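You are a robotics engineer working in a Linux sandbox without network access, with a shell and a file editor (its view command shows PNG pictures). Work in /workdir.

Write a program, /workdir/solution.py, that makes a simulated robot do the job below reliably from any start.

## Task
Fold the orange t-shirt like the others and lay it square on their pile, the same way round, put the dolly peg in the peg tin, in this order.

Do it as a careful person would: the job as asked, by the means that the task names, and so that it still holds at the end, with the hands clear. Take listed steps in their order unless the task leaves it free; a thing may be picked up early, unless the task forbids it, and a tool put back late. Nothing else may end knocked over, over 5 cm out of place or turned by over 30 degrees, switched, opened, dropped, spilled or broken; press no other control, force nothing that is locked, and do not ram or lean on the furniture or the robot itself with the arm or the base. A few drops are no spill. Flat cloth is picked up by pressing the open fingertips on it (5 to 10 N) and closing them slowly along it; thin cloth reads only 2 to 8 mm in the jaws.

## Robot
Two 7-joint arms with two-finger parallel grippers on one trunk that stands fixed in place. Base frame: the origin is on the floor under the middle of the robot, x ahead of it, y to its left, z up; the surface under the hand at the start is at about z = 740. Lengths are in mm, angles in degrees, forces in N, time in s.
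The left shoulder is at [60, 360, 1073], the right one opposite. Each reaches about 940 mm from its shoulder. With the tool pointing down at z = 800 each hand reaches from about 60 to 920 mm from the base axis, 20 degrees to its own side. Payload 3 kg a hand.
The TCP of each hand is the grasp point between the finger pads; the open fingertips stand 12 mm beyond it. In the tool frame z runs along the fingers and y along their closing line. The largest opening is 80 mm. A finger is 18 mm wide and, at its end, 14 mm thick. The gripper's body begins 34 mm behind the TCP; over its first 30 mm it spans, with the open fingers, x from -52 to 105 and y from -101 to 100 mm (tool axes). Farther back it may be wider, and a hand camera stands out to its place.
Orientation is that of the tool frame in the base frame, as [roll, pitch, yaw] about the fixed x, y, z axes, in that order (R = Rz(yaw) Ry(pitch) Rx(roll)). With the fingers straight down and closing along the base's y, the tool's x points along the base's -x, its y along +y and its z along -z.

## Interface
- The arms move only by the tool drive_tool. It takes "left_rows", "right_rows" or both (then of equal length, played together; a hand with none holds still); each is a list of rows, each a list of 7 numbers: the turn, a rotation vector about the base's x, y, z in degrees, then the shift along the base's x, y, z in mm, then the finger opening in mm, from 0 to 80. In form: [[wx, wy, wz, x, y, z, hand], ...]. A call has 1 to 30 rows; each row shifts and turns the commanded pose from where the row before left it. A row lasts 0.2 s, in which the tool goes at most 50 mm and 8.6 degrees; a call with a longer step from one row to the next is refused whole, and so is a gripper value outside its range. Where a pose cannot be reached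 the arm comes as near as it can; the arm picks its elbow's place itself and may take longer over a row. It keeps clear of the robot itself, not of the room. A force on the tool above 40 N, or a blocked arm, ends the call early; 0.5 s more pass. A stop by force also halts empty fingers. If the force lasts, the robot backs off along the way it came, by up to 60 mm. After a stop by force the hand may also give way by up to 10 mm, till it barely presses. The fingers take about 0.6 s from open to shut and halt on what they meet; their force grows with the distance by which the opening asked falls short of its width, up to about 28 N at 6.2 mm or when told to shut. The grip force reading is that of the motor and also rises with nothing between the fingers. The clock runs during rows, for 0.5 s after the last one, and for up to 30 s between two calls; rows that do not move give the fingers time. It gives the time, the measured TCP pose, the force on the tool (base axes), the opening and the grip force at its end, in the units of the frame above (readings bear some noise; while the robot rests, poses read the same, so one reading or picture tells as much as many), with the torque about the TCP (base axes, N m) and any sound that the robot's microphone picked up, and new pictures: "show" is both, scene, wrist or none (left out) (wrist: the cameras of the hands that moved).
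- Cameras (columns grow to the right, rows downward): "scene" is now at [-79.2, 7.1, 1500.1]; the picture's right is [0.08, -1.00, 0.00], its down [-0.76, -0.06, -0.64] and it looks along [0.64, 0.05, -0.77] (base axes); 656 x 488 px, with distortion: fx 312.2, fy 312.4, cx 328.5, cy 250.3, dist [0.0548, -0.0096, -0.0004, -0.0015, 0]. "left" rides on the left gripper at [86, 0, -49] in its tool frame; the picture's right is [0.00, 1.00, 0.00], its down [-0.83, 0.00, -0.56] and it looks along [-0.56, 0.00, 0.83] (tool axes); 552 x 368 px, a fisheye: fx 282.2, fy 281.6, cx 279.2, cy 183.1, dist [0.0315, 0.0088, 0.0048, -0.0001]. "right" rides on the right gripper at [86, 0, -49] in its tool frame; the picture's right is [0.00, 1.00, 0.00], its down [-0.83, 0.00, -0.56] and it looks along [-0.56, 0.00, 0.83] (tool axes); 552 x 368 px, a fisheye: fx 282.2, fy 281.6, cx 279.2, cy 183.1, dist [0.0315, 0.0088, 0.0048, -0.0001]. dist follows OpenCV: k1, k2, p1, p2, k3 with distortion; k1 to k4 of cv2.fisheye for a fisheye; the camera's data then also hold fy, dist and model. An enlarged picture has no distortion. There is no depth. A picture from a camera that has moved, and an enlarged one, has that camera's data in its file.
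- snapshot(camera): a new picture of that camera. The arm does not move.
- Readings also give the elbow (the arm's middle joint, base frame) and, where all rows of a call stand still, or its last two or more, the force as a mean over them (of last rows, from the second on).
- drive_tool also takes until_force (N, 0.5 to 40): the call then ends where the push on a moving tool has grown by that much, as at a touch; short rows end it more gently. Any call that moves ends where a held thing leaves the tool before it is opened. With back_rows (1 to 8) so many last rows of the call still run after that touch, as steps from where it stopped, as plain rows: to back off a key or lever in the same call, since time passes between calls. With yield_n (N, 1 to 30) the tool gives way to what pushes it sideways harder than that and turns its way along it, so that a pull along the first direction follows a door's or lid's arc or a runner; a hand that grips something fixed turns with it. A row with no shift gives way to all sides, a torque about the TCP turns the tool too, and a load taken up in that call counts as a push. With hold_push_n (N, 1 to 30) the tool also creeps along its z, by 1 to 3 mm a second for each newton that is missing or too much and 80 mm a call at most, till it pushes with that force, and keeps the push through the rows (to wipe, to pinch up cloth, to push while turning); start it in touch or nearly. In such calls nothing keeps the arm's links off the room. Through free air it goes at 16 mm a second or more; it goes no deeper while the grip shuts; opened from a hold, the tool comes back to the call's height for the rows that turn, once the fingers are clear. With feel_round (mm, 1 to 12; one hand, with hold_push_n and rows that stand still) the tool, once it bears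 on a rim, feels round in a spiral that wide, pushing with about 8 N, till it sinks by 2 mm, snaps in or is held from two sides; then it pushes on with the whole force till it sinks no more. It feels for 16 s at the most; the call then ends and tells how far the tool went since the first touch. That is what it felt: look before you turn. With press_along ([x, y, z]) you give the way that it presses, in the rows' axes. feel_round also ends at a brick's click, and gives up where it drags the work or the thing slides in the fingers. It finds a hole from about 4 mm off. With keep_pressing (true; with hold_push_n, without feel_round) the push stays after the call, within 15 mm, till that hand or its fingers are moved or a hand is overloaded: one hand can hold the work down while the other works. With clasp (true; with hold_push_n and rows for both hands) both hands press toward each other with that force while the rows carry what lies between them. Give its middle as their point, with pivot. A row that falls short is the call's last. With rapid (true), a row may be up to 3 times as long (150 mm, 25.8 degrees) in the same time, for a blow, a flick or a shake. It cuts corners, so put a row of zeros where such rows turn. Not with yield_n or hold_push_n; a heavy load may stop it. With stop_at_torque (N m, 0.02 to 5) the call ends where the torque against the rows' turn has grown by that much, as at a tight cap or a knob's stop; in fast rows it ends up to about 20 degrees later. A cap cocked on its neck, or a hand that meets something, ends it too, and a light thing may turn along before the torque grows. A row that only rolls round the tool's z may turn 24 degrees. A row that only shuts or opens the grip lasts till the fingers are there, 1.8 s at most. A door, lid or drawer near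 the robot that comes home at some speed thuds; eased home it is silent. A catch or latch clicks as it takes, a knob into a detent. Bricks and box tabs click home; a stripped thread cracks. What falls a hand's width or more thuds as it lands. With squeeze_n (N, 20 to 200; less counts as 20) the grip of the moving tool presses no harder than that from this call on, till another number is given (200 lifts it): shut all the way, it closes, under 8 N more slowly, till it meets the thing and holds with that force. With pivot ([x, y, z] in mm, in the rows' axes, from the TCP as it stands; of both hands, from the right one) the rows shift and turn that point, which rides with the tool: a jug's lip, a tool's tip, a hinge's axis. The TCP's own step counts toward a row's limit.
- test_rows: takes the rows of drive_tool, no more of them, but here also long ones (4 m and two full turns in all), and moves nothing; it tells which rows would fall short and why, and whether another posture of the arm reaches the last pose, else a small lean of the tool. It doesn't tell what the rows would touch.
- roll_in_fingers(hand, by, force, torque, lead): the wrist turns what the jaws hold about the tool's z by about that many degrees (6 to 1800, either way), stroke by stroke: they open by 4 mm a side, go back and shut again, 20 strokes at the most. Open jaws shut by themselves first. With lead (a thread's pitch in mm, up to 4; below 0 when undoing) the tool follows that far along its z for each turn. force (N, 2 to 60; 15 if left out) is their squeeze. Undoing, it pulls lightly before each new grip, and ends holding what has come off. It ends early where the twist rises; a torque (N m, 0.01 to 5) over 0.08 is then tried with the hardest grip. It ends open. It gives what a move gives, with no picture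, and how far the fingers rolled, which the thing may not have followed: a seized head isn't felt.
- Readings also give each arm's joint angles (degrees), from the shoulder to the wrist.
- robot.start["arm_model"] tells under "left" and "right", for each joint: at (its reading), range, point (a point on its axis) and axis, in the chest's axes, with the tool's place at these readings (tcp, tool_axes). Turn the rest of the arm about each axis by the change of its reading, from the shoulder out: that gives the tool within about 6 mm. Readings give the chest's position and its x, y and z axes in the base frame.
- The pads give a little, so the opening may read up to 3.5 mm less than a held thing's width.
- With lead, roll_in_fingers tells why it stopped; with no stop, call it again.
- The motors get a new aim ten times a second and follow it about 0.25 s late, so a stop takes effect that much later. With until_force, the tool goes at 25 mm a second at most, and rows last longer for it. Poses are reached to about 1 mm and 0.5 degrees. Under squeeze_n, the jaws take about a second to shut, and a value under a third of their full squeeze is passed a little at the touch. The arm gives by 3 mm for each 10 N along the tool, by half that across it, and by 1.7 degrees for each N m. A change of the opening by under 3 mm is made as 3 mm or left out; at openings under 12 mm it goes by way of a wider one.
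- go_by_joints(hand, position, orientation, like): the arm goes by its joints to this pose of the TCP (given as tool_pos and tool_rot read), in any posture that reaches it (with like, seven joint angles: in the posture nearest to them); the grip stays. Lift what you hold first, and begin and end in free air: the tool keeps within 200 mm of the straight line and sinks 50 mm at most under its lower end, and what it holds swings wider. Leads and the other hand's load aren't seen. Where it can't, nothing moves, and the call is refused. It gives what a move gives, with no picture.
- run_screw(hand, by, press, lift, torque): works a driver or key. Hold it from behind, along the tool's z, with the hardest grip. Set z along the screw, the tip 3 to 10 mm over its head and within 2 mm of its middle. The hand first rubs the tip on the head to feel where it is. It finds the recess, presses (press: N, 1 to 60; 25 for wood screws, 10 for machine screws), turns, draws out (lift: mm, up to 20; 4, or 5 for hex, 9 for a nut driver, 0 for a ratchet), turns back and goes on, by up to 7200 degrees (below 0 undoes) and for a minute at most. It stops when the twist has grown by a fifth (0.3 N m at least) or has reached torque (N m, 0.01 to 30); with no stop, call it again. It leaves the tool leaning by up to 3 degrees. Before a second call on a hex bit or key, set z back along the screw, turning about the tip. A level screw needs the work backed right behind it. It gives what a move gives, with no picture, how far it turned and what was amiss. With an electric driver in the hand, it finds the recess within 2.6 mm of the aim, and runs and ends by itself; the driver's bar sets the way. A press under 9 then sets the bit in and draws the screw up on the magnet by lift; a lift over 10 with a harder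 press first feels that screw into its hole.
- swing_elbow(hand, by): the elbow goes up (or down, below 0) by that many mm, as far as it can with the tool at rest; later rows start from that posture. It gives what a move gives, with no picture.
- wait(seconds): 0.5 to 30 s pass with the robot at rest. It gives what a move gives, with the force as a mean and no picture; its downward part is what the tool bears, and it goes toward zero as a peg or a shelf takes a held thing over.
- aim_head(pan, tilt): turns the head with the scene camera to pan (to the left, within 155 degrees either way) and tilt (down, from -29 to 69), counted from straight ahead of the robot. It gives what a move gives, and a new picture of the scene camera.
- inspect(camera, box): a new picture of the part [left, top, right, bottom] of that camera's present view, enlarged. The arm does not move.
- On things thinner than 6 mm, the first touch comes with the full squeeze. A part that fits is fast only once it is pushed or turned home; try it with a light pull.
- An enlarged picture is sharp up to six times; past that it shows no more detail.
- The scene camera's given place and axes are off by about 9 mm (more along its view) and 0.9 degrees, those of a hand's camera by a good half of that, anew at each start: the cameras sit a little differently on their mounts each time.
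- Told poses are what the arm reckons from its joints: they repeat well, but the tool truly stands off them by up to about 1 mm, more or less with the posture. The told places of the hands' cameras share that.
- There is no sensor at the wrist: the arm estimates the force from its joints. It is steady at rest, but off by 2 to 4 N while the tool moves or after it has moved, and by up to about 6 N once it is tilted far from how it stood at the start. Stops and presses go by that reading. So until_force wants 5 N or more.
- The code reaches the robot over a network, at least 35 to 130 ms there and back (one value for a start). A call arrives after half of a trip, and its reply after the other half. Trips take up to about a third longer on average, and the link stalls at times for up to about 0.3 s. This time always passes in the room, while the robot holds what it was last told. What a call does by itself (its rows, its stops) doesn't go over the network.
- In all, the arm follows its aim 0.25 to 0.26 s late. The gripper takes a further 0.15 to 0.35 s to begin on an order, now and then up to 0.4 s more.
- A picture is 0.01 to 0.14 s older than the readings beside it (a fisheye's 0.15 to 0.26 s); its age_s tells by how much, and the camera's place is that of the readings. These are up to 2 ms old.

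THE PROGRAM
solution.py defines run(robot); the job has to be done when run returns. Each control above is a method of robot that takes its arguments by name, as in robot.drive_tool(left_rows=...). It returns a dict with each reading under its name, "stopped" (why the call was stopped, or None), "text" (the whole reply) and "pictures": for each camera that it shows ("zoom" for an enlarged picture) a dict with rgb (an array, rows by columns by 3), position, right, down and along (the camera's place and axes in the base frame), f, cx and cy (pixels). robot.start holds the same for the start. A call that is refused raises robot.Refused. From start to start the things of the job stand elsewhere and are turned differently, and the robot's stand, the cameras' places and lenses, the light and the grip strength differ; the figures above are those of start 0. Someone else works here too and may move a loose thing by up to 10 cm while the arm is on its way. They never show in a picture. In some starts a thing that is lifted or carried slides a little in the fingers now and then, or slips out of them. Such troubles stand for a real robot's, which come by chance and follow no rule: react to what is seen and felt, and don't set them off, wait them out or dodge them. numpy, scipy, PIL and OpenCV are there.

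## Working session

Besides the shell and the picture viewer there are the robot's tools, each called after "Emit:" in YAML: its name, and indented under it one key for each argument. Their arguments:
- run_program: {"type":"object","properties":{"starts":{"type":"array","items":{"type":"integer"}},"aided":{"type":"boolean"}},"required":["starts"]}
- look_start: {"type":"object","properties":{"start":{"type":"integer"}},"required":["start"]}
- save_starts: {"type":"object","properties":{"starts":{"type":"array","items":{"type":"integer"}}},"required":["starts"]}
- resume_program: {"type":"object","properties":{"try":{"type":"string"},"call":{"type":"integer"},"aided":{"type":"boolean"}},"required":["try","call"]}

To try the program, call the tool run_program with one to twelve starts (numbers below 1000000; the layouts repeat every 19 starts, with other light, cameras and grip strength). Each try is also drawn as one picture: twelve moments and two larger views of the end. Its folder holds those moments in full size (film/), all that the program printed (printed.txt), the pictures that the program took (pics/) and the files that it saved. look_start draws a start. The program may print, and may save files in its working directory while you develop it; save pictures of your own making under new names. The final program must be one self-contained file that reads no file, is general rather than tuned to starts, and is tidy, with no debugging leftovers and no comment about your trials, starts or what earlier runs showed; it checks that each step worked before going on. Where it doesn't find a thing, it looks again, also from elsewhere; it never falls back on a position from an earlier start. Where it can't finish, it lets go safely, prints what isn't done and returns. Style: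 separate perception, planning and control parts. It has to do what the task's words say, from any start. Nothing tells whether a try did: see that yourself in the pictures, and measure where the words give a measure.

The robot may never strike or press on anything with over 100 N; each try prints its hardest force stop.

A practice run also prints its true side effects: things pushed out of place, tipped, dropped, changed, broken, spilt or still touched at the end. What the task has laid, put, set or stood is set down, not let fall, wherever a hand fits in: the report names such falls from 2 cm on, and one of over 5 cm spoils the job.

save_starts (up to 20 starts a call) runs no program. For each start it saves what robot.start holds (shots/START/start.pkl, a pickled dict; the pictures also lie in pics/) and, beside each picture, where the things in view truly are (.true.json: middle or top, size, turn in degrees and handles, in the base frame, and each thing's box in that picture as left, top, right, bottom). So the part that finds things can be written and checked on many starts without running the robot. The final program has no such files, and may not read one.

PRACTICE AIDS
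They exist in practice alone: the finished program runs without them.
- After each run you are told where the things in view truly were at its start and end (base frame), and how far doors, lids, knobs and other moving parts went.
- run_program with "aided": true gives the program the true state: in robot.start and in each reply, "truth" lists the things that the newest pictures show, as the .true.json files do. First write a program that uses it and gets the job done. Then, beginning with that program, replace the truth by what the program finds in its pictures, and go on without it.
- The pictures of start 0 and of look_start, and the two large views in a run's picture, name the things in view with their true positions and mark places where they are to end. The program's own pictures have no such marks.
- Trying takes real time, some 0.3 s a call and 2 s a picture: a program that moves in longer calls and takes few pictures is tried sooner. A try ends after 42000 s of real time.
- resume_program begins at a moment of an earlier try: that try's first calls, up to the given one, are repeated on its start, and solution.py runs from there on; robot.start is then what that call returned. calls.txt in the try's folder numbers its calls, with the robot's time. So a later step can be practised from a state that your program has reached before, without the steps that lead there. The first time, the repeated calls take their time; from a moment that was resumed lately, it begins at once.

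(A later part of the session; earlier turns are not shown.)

View /workdir/pics/m8.png

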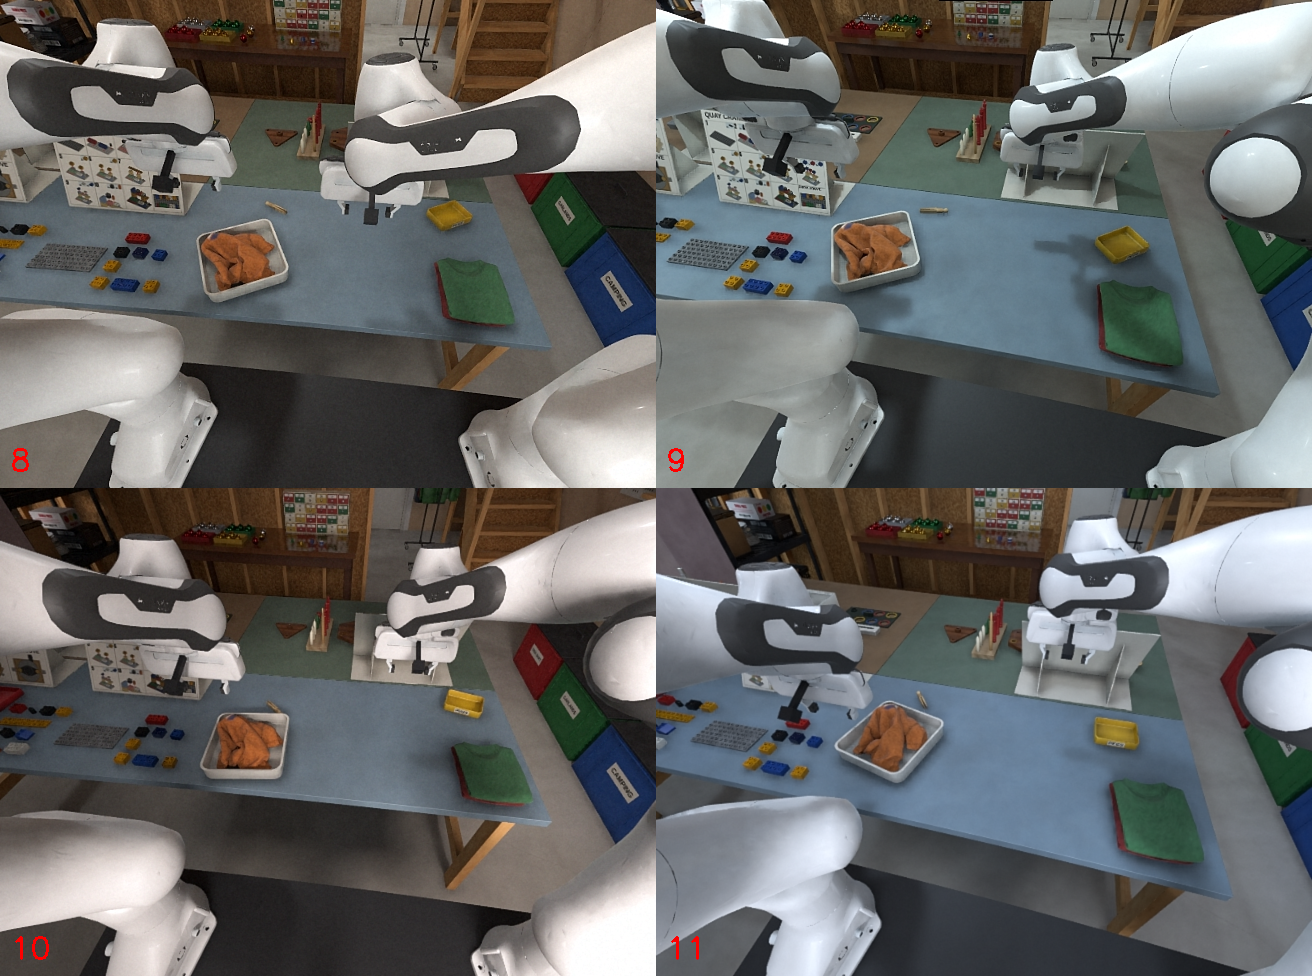

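```bash
mkdir -p /workdir/dev && cd /workdir && cat > dev/base.py <<'EOF'
import time
import numpy as np
import cv2
from scipy.spatial.transform import Rotation as Rot

DOWN = np.array([[-1., 0, 0], [0, 1, 0], [0, 0, -1]])


def rot(axis, deg):
    return Rot.from_euler(axis, deg, degrees=True).as_matrix()


class Arms:
    def __init__(self, robot):
        self.robot = robot
        self.last = robot.start
        self.grip = {h: (80.0 if robot.start[h + '_opening'] > 70 else 0.0 if robot.start[h + '_opening'] < 15 else robot.start[h + '_opening']) for h in ('left', 'right')}
        self.t0 = time.time()

    def pos(self, h):
        return np.array(self.last[h + '_tool_pos'], float)

    def ori(self, h):
        return Rot.from_euler('xyz', self.last[h + '_tool_rot'], degrees=True).as_matrix()

    def log(self, tag=''):
        r = self.last
        print(tag, 't=%.1f real=%.0f' % (r['t'], time.time() - self.t0), r['stopped'], *[(h[0], r[h + '_tool_pos'], r[h + '_tool_rot'], r[h + '_contact_force'], r[h + '_opening'], r[h + '_gripper_force']) for h in ('left', 'right')], flush=True)

    def drive(self, **kw):
        self.last = self.robot.drive_tool(**kw)
        self.log()
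        return self.last

    def move(self, goals, step=45., turn=8., **kw):
        """goals: hand -> (pos, R, grip)"""
        n = 1
        d = {}
        for h, (p, R, g) in goals.items():
            dp = np.zeros(3) if p is None else np.array(p, float) - self.pos(h)
            dr = np.zeros(3) if R is None else Rot.from_matrix(R @ self.ori(h).T).as_rotvec(degrees=True)
            if g is not None:
                self.grip[h] = float(g)
            d[h] = (dr, dp)
            n = max(n, int(np.ceil(np.linalg.norm(dp) / step)), int(np.ceil(np.linalg.norm(dr) / turn)))
        left = n
        while left:
            k = min(left, 30)
            left -= k
            rows = {h + '_rows': [[*map(float, dr / n), *map(float, dp / n), self.grip[h]]] * k for h, (dr, dp) in d.items()}
            r = self.drive(**rows, **kw)
            if r['stopped']:
                break
        return r

    def truth(self, r):
        for t in r.get('truth', []) or []:
            if 'orange' in t['name']:
                print('TRUTH', t)
                return t
EOF
cat > dev/e1.py <<'EOF'

def run(robot):
    A = Arms(robot)
    print(robot.start.get('truth'))
    r = A.move({'left': ([470, 350, 900], DOWN, 60), 'right': ([480, -400, 1000], rot('y', 25) @ DOWN, 80)}, show='both')
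    print(r['text'])
    robot.inspect(camera='scene', box=[150, 200, 310, 320])
    robot.inspect(camera='right', box=[130, 40, 430, 330])
    r = A.move({'left': ([470, 350, 775], None, None)}, step=20)
    r = A.move({'left': (None, None, 0)}, show='wrist')
    r = A.move({'left': ([470, 350, 1350], None, None), 'right': ([400, -500, 1100], DOWN, 80)}, show='both')
    A.truth(r)
    r = A.move({'left': ([600, 0, 1350], None, None)}, show='both')
    A.truth(r)
    r = robot.aim_head(pan=0, tilt=32)
    print(r['text'])
    r = robot.inspect(camera='scene', box=[178, 100, 478, 400])
    print({k: (v.shape if k == 'rgb' else v) for k, v in r['pictures']['zoom'].items()})
    A.truth(r)
    A.log()
EOF
cat dev/base.py dev/e1.py > solution.py
```

```text
(no output)
```

Emit:
run_program:
  starts: [0]
  aided: true

```text
start 0: the program ran to its end; ended at 16 s after 9 calls; force stops 0; side effects: wf tee is still touched; picture: runs/003_start0/film.png
truly, at the start (base frame, mm): orange t-shirt middle [475.0, 360.0, 770.0], its own corners (two of the hem, then the upper outer ends) [[449.0, 379.0, 746.0], [436.0, 357.0, 746.0], [477.0, 269.0, 745.0], [394.0, 445.0, 745.0]], the middle of its top edge [497.0, 403.0, 745.0], 25% lying open; dolly peg middle [739.0, 318.0, 748.0], turned -33.0 degrees; peg tin top [719.0, -389.0, 744.0], turned -93.0 degrees; shallow laundry basket middle [461.0, 349.0, 765.0], turned -97.0 degrees; yellow two-by-two brick middle [366.0, 569.0, 752.0], turned 94.0 degrees; blue two-by-two brick middle [483.0, 601.0, 752.0], turned 87.0 degrees; blue two-by-four brick middle [364.0, 646.0, 752.0], turned -91.0 degrees; clear blue two-by-two brick middle [486.0, 664.0, 752.0], turned -94.0 degrees; yellow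 two-by-two brick middle [426.0, 721.0, 752.0], turned -92.0 degrees; yellow two-by-two brick middle [364.0, 720.0, 752.0], turned 86.0 degrees; black two-by-two brick middle [482.0, 723.0, 752.0], turned 94.0 degrees; red two-by-four brick middle [546.0, 704.0, 752.0], turned 91.0 degrees
truly, at the end (base frame, mm): orange t-shirt middle [596.0, 37.0, 1256.0], its own corners (two of the hem, then the upper outer ends) [[529.0, 45.0, 1217.0], [564.0, 38.0, 1256.0], [604.0, -23.0, 1136.0], [541.0, 41.0, 1143.0]], the middle of its top edge [696.0, 61.0, 1144.0], 15% lying open; dolly peg middle [739.0, 318.0, 748.0], turned -33.0 degrees; peg tin top [719.0, -389.0, 744.0], turned -93.0 degrees; folded green t-shirt middle [442.0, -390.0, 771.0], turned -88.0 degrees; folded red t-shirt middle [452.0, -385.0, 750.0], turned -90.0 degrees
.3, -501.2, 1099.9], [-179.8, 0.1, -179.9], [0.8, -0.1, 0.1], 80.0, 0.1)
TRUTH {'name': 'orange t-shirt', 'centre': [477.0, 354.0, 1258.0], 'corners': [[389.0, 296.0, 1252.0], [542.0, 304.0, 1156.0], [583.0, 393.0, 1149.0], [414.0, 407.0, 1314.0]], 'top_z': 1370.0, 'own_corners': [[407.0, 345.0, 1221.0], [445.0, 358.0, 1256.0], [488.0, 289.0, 1137.0], [407.0, 380.0, 1150.0]], 'lies_open': 0.16, 'neck': [580.0, 374.0, 1146.0]}
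 t=14.4 real=108 None ('l', [587.5, 33.4, 1349.7], [179.9, 0.1, -179.9], [-0.2, 0.3, 0.8], 8.7, 26.6) ('r', [400.2, -500.8, 1100.1], [-179.8, 0.2, -179.9], [1.2, -0.2, -0.8], 80.0, 0.0)
TRUTH {'name': 'orange t-shirt', 'centre': [595.0, 38.0, 1257.0], 'corners': [[471.0, 53.0, 1253.0], [515.0, -24.0, 1247.0], [666.0, 4.0, 1145.0], [698.0, 82.0, 1148.0]], 'top_z': 1370.0, 'own_corners': [[525.0, 46.0, 1217.0], [563.0, 41.0, 1256.0], [599.0, -14.0, 1135.0], [542.0, 47.0, 1143.0]], 'lies_open': 0.15, 'neck': [696.0, 63.0, 1145.0]}
t: 15.7
left_tool_pos: [587.6, 33.6, 1349.7]
left_tool_rot: [179.9, 0.1, -179.9]
left_contact_force: [0.0, 0.3, 0.6]
left_ft_torque: [-0.02, -0.1, 0.18]
left_opening: 8.7
left_gripper_force: 26.9
left_joint angles: [23.8, 34.5, 22.9, 25.8, -15.0, 121.0, 35.2]
left_elbow: [268.1, 233.0, 1290.8]
right_tool_pos: [400.3, -500.7, 1100.0]
right_tool_rot: [-179.8, 0.1, -179.9]
right_contact_force: [1.0, -0.2, -0.8]
right_ft_torque: [-0.29, -0.01, -0.18]
right_opening: 80.0
right_gripper_force: 0.2
right_joint angles: [4.6, -36.8, -23.7, 146.3, -15.1, 68.6, -9.2]
right_elbow: [-65.9, -403.0, 1371.1]
chest position: [-0.1, 0.1, 1073.0]
chest axes: [[1.0, 0.0, 0.0], [0.0, 1.0, 0.0], [0.0, 0.0, 1.0]]
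head pan, tilt: [0.0, 32.0]
{'position': array([ -63.6,   -0. , 1529.7]), 'right': array([ 2.e-04, -1.e+00,  0.e+00]), 'down': array([-5.301e-01, -1.000e-04, -8.480e-01]), 'along': array([ 8.480e-01,  2.000e-04, -5.301e-01]), 'f': 514.9, 'cx': 328.2, 'cy': 244.6, 'age_s': 0.095, 'rgb': (489, 656, 3)}
TRUTH {'name': 'orange t-shirt', 'centre': [596.0, 37.0, 1256.0], 'corners': [[509.0, -18.0, 1249.0], [658.0, -8.0, 1154.0], [698.0, 79.0, 1148.0], [473.0, 49.0, 1251.0]], 'top_z': 1369.0, 'own_corners': [[529.0, 44.0, 1216.0], [564.0, 38.0, 1256.0], [603.0, -21.0, 1136.0], [541.0, 40.0, 1143.0]], 'lies_open': 0.15, 'neck': [696.0, 60.0, 1145.0]}
 t=14.4 real=122 None ('l', [587.5, 33.4, 1349.7], [179.9, 0.1, -179.9], [-0.2, 0.3, 0.8], 8.7, 26.6) ('r', [400.2, -500.8, 1100.1], [-179.8, 0.2, -179.9], [1.2, -0.2, -0.8], 80.0, 0.0)
```

```bash
cd /workdir/runs/003_start0; ls -R; cut -c1-400 printed.txt | grep -v "^\[" | grep "t="; cat calls.txt | cut -c1-300
```

```text
.:
calls.txt
film
film.png
pics
printed.txt
solution.py

./film:
00_0s.png
01_0s.png
02_3s.png
03_3s.png
04_12s.png
05_12s.png
06_14s.png
07_14s.png
08_16s.png
09_16s.png
10_16s.png
11_16s.png

./pics:
000_left.json
000_left.png
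000_right.json
000_right.png
000_scene.json
000_scene.png
001_left.json
001_left.png
001_right.json
001_right.png
001_scene.json
001_scene.png
002_zoom.json
002_zoom.png
003_zoom.json
003_zoom.png
005_left.json
005_left.png
006_left.json
006_left.png
006_right.json
006_right.png
006_scene.json
006_scene.png
007_left.json
007_left.png
007_scene.json
007_scene.png
008_scene.json
008_scene.png
009_zoom.json
009_zoom.png
 t=3.1 real=3 None ('l', [470.2, 350.5, 899.5], [-180.0, 0.0, 180.0], [-0.3, 0.4, 2.4], 60.0, 0.0) ('r', [480.1, -398.9, 1000.1], [179.8, -25.2, 180.0], [0.2, 0.2, -0.2], 80.0, 0.0)
 t=5.4 real=15 None ('l', [470.1, 349.7, 775.2], [-180.0, 0.0, 180.0], [-0.8, 0.6, 2.2], 60.0, 0.1) ('r', [480.1, -399.0, 1000.2], [179.8, -25.2, 180.0], [0.3, 0.3, -0.1], 80.0, 0.0)
 t=7.6 real=47 None ('l', [470.1, 349.6, 775.6], [179.9, 0.0, -179.9], [0.3, 0.5, 4.2], 8.7, 27.3) ('r', [480.1, -399.0, 1000.2], [179.8, -25.2, 180.0], [0.3, 0.4, 0.0], 80.0, 0.2)
 t=11.6 real=83 None ('l', [469.9, 350.2, 1350.1], [179.9, 0.0, -179.9], [1.1, 0.5, -0.5], 8.7, 27.2) ('r', [400.3, -501.2, 1099.9], [-179.8, 0.1, -179.9], [0.8, -0.1, 0.1], 80.0, 0.1)
 t=14.4 real=108 None ('l', [587.5, 33.4, 1349.7], [179.9, 0.1, -179.9], [-0.2, 0.3, 0.8], 8.7, 26.6) ('r', [400.2, -500.8, 1100.1], [-179.8, 0.2, -179.9], [1.2, -0.2, -0.8], 80.0, 0.0)
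 t=14.4 real=122 None ('l', [587.5, 33.4, 1349.7], [179.9, 0.1, -179.9], [-0.2, 0.3, 0.8], 8.7, 26.6) ('r', [400.2, -500.8, 1100.1], [-179.8, 0.2, -179.9], [1.2, -0.2, -0.8], 80.0, 0.0)
1 3.1 s drive_tool
2 3.3 s inspect
3 3.4 s inspect
4 5.4 s drive_tool
5 7.6 s drive_tool
6 11.6 s drive_tool
7 14.4 s drive_tool
8 15.7 s aim_head
9 15.8 s inspect
```

View /workdir/runs/003_start0/film.png

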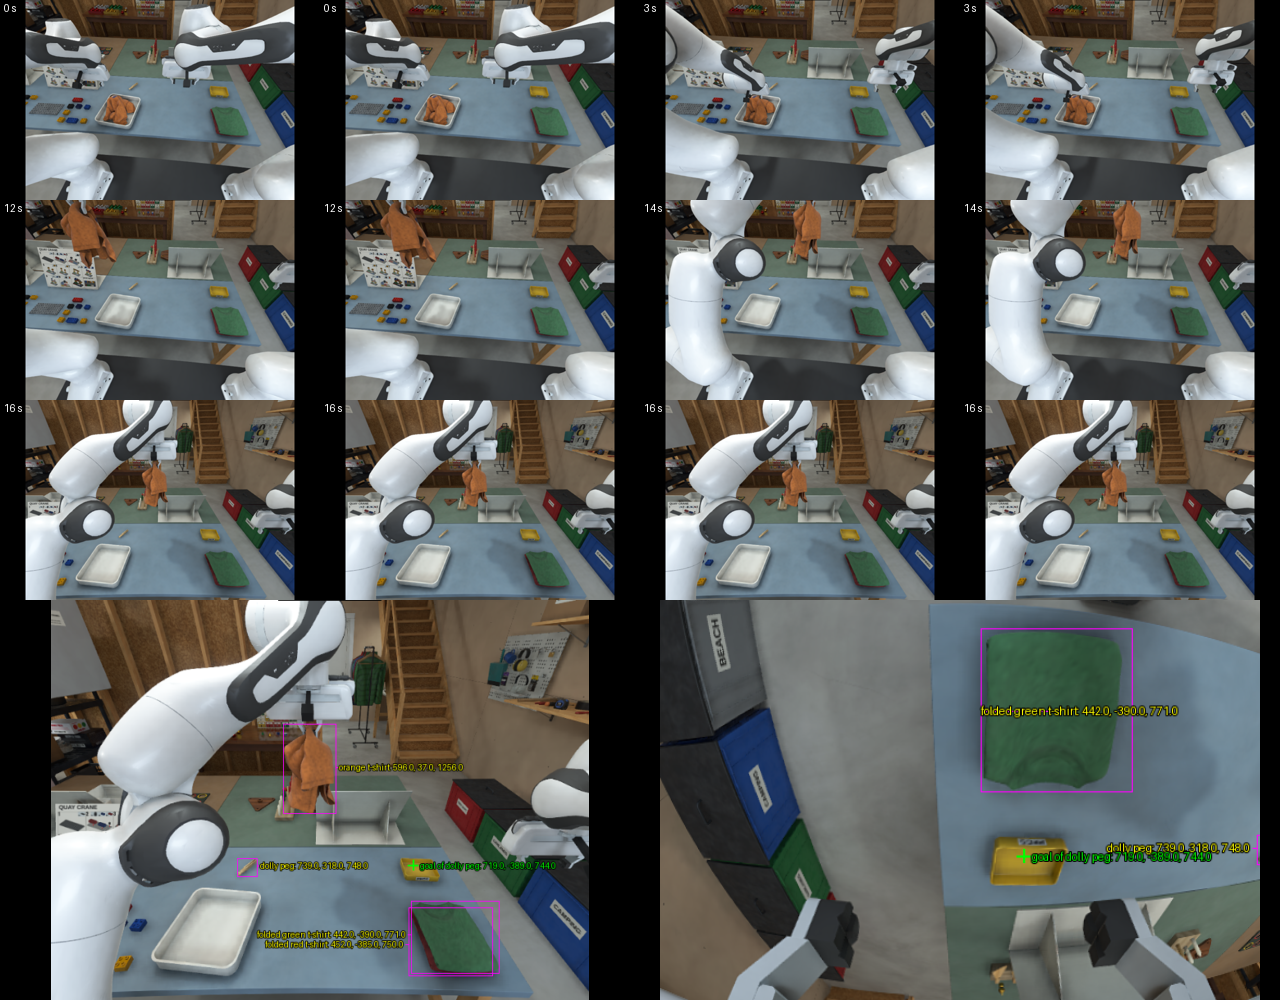

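```bash
cd /workdir; cat > dev/mont.py <<'EOF'
import sys,cv2,numpy as np
# usage: mont.py out cols w files...
out,cols,w=sys.argv[1],int(sys.argv[2]),int(sys.argv[3]);fs=sys.argv[4:]
ims=[]
for f in fs:
    im=cv2.imread(f)
    if im is None: continue
    s=w/im.shape[1]; im=cv2.resize(im,None,fx=s,fy=s,interpolation=cv2.INTER_AREA if s<1 else cv2.INTER_CUBIC)
    p=f.split('/'); lab=p[-1][:-4]
    r=[q for q in p if '_start' in q]
    if r: lab=r[0].replace('_start','s')+' '+lab
    cv2.putText(im,lab,(3,12),0,0.42,(0,0,0),3);cv2.putText(im,lab,(3,12),0,0.42,(255,255,255),1)
    ims.append(im)
rows=[]
for i in range(0,len(ims),cols):
    r=ims[i:i+cols];h=max(a.shape[0] for a in r)
    row=np.zeros((h,w*cols,3),np.uint8)
    for j,a in enumerate(r): row[:a.shape[0],j*w:j*w+min(w,a.shape[1])]=a[:,:w]
    rows.append(row)
cv2.imwrite(out,np.vstack(rows))
EOF
R=runs/003_start0/pics; python3 dev/mont.py pics/a.png 2 600 $R/001_left.png $R/003_zoom.png $R/005_left.png $R/009_zoom.png
```

```text
(no output)
```

View /workdir/pics/a.png

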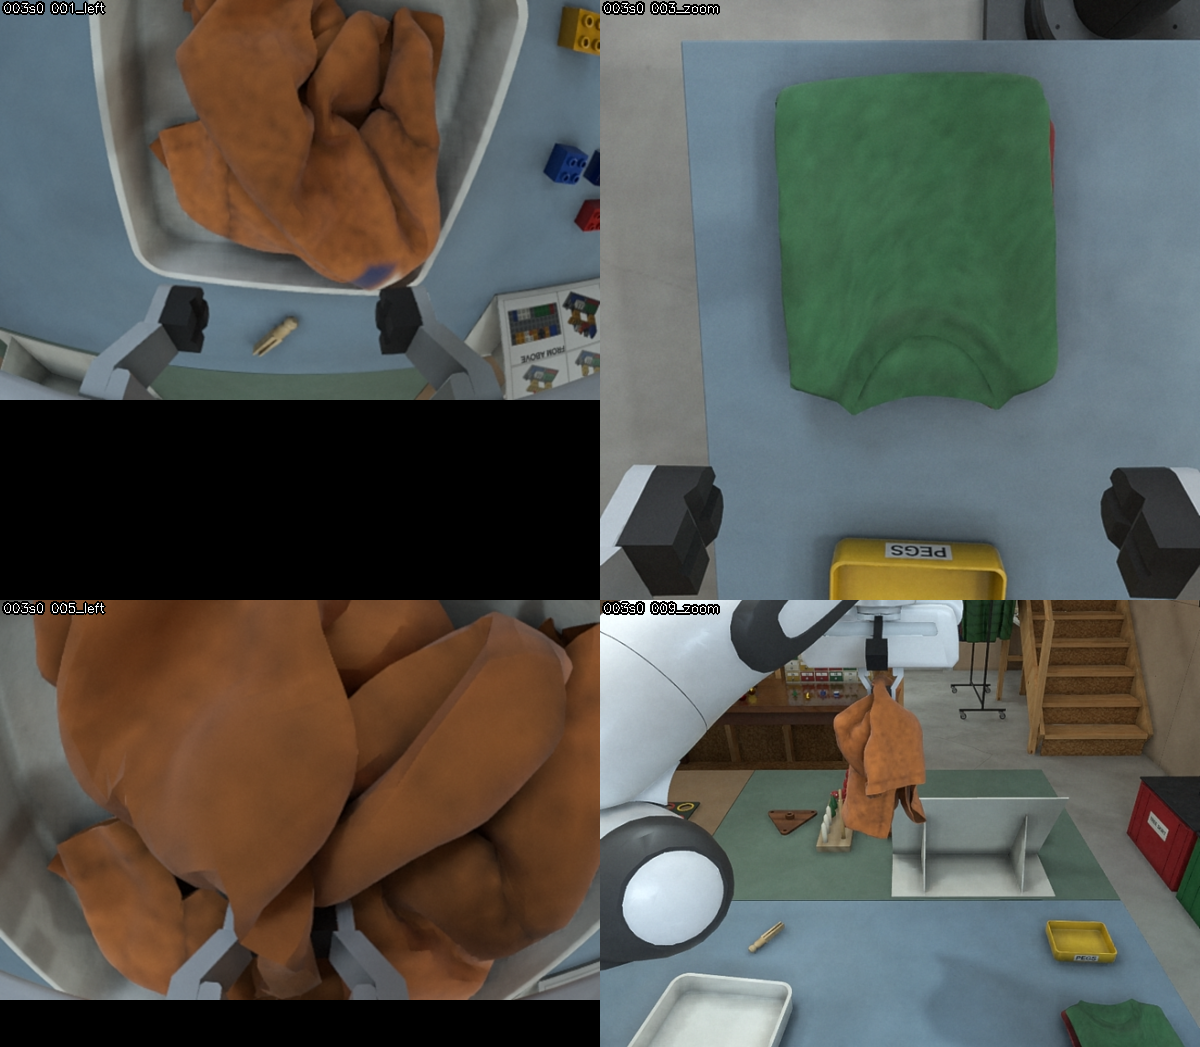

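```bash
cd /workdir; cat >> dev/base.py <<'EOF'


def project(pic, pts):
    d = np.asarray(pts, float) - pic['position']
    x, y, z = d @ pic['right'], d @ pic['down'], d @ pic['along']
    model = pic.get('model')
    if model == 'fisheye':
        r = np.hypot(x, y) + 1e-9
        th = np.arctan2(r, z)
        k = pic['dist']
        s = th * (1 + k[0] * th**2 + k[1] * th**4 + k[2] * th**6 + k[3] * th**8) / r
        u, v = x * s, y * s
    else:
        z = np.maximum(z, 1e-3)
        u, v = x / z, y / z
        if model == 'radial':
            k1, k2, p1, p2, k3 = pic['dist']
            r2 = np.minimum(u * u + v * v, 4)
            s = 1 + k1 * r2 + k2 * r2**2 + k3 * r2**3
            u, v = u * s + 2 * p1 * u * v + p2 * (r2 + 2 * u * u), v * s + p1 * (r2 + 2 * v * v) + 2 * p2 * u * v
    return np.stack([pic['cx'] + pic['f'] * u, pic['cy'] + pic.get('fy', pic['f']) * v], -1)


def ortho(pic, c, half, z=745., res=1.):
    """row 0 = far (+x), col 0 = left (+y)"""
    n = int(2 * half / res)
    g = half - (np.arange(n) + .5) * res
    X, Y = np.meshgrid(c[0] + g, c[1] + g, indexing='ij')
    uv = project(pic, np.stack([X, Y, np.full_like(X, z)], -1)).astype(np.float32)
    return cv2.remap(np.ascontiguousarray(pic['rgb']), uv[..., 0], uv[..., 1], cv2.INTER_LINEAR), X, Y


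def orange(rgb):
    h = cv2.cvtColor(cv2.GaussianBlur(rgb, (0, 0), 1), cv2.COLOR_RGB2HSV)
    return (h[..., 0] >= 5) & (h[..., 0] <= 17) & (h[..., 1] > 100) & (h[..., 2] > 30)


def biggest(m):
    n, lab, st, _ = cv2.connectedComponentsWithStats(m.astype(np.uint8))
    return lab == 1 + np.argmax(st[1:, 4])


def zoom_at(robot, scene, pts):
    uv = project(scene, np.array(pts, float))
    lo, hi = np.maximum(uv.min(0), 0), np.minimum(uv.max(0), [655, 487])
    return robot.inspect(camera='scene', box=[int(lo[0]), int(lo[1]), int(hi[0]), int(hi[1])])
EOF
cat > dev/e2.py <<'EOF'

def run(robot):
    A = Arms(robot)
    T = {t['name']: t for t in robot.start['truth']}
    b = np.array(T['shallow laundry basket']['centre'])
    s = np.array(T['orange t-shirt']['centre'])
    c = np.array([b[0] + 70, b[1] - 390])
    park = {'left': [380, c[1] + 420, 1050], 'right': [380, c[1] - 420, 1050]}
    A.move({'left': ([s[0], s[1], 850], DOWN, 40), 'right': (park['right'], DOWN, 40)})
    scene = robot.aim_head(pan=float(np.degrees(np.arctan2(c[1], c[0] + 80))), tilt=45)['pictures']['scene']
    cnt = [0]

    def look():
        r = zoom_at(robot, scene, [[c[0] + a, c[1] + d, 745] for a in (-250, 280) for d in (-300, 300)])
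        A.truth(r)
        im, X, Y = ortho(r['pictures']['zoom'], c, 300)
        cnt[0] += 1
        cv2.imwrite('o%d.png' % cnt[0], im[..., ::-1])
        m = biggest(orange(im))
        return np.stack([X[m], Y[m]], -1)

    def air(h):
        p = A.pos(h)
        r = zoom_at(robot, scene, [[p[0], p[1] + d, z] for z in (750, p[2] + 30) for d in (-250, 250)])
        A.truth(r)

    def pinch(h, p, yaw):
        A.move({h: ([p[0], p[1], 850], rot('z', yaw) @ DOWN, 45)})
        A.move({h: ([p[0], p[1], 772], None, None)}, show='wrist')
        A.move({h: ([p[0], p[1], 745], None, None)}, step=5, until_force=6)
        A.drive(**{h + '_rows': [[0] * 6 + [g] for g in (38, 30, 22, 14, 6, 0)]}, hold_push_n=7, show='wrist')
        A.grip[h] = 0.

    A.move({'left': ([s[0], s[1], 795], None, None)}, step=25)
    A.move({'left': (None, None, 0)})
    A.move({'left': ([s[0], s[1], 1150], None, None)})
    A.move({'left': ([c[0] - 30, c[1] + 30, 1100], None, None)})
    air('left')
    A.move({'left': ([c[0] - 30, c[1] + 30, 1000], None, None)})
    A.move({'left': ([c[0] - 30, c[1] + 210, 800], None, None)})
    A.move({'left': (None, None, 60)})
    g = A.pos('left')[:2]
    A.move({'left': (park['left'], None, None)})
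    P = look()
    far = P[np.argmax(np.linalg.norm(P - g, axis=1))]
    p = P[np.linalg.norm(P - far, axis=1) < 40].mean(0)
    pinch('right', p, 0)
    A.move({'right': ([c[0] - 30, c[1] + 200, 1330], None, None)})
    air('right')
    A.move({'right': ([c[0] - 30, c[1] + 200, 1250], None, None)})
    A.move({'right': ([c[0] - 30, c[1] - 320, 880], None, None)})
    g = A.pos('right')[:2]
    P = look()
    far = P[np.argmax(np.linalg.norm(P - g, axis=1))]
    p = P[np.linalg.norm(P - far, axis=1) < 40].mean(0)
    pinch('left', p, 0)
    A.move({'right': ([c[0] + 50, c[1] - 200, 1150], None, None), 'left': ([c[0] + 50, c[1] + 260, 1150], None, None)}, show='scene')
    A.truth(A.last)
    A.move({'right': ([c[0] - 160, c[1] - 230, 790], None, None), 'left': ([c[0] - 160, c[1] + 230, 790], None, None)})
    A.move({'right': (None, None, 50), 'left': (None, None, 50)})
    A.move({h: (park[h], None, None) for h in park})
    look()
    A.log()
EOF
cat dev/base.py dev/e2.py > solution.py
```

```text
(no output)
```

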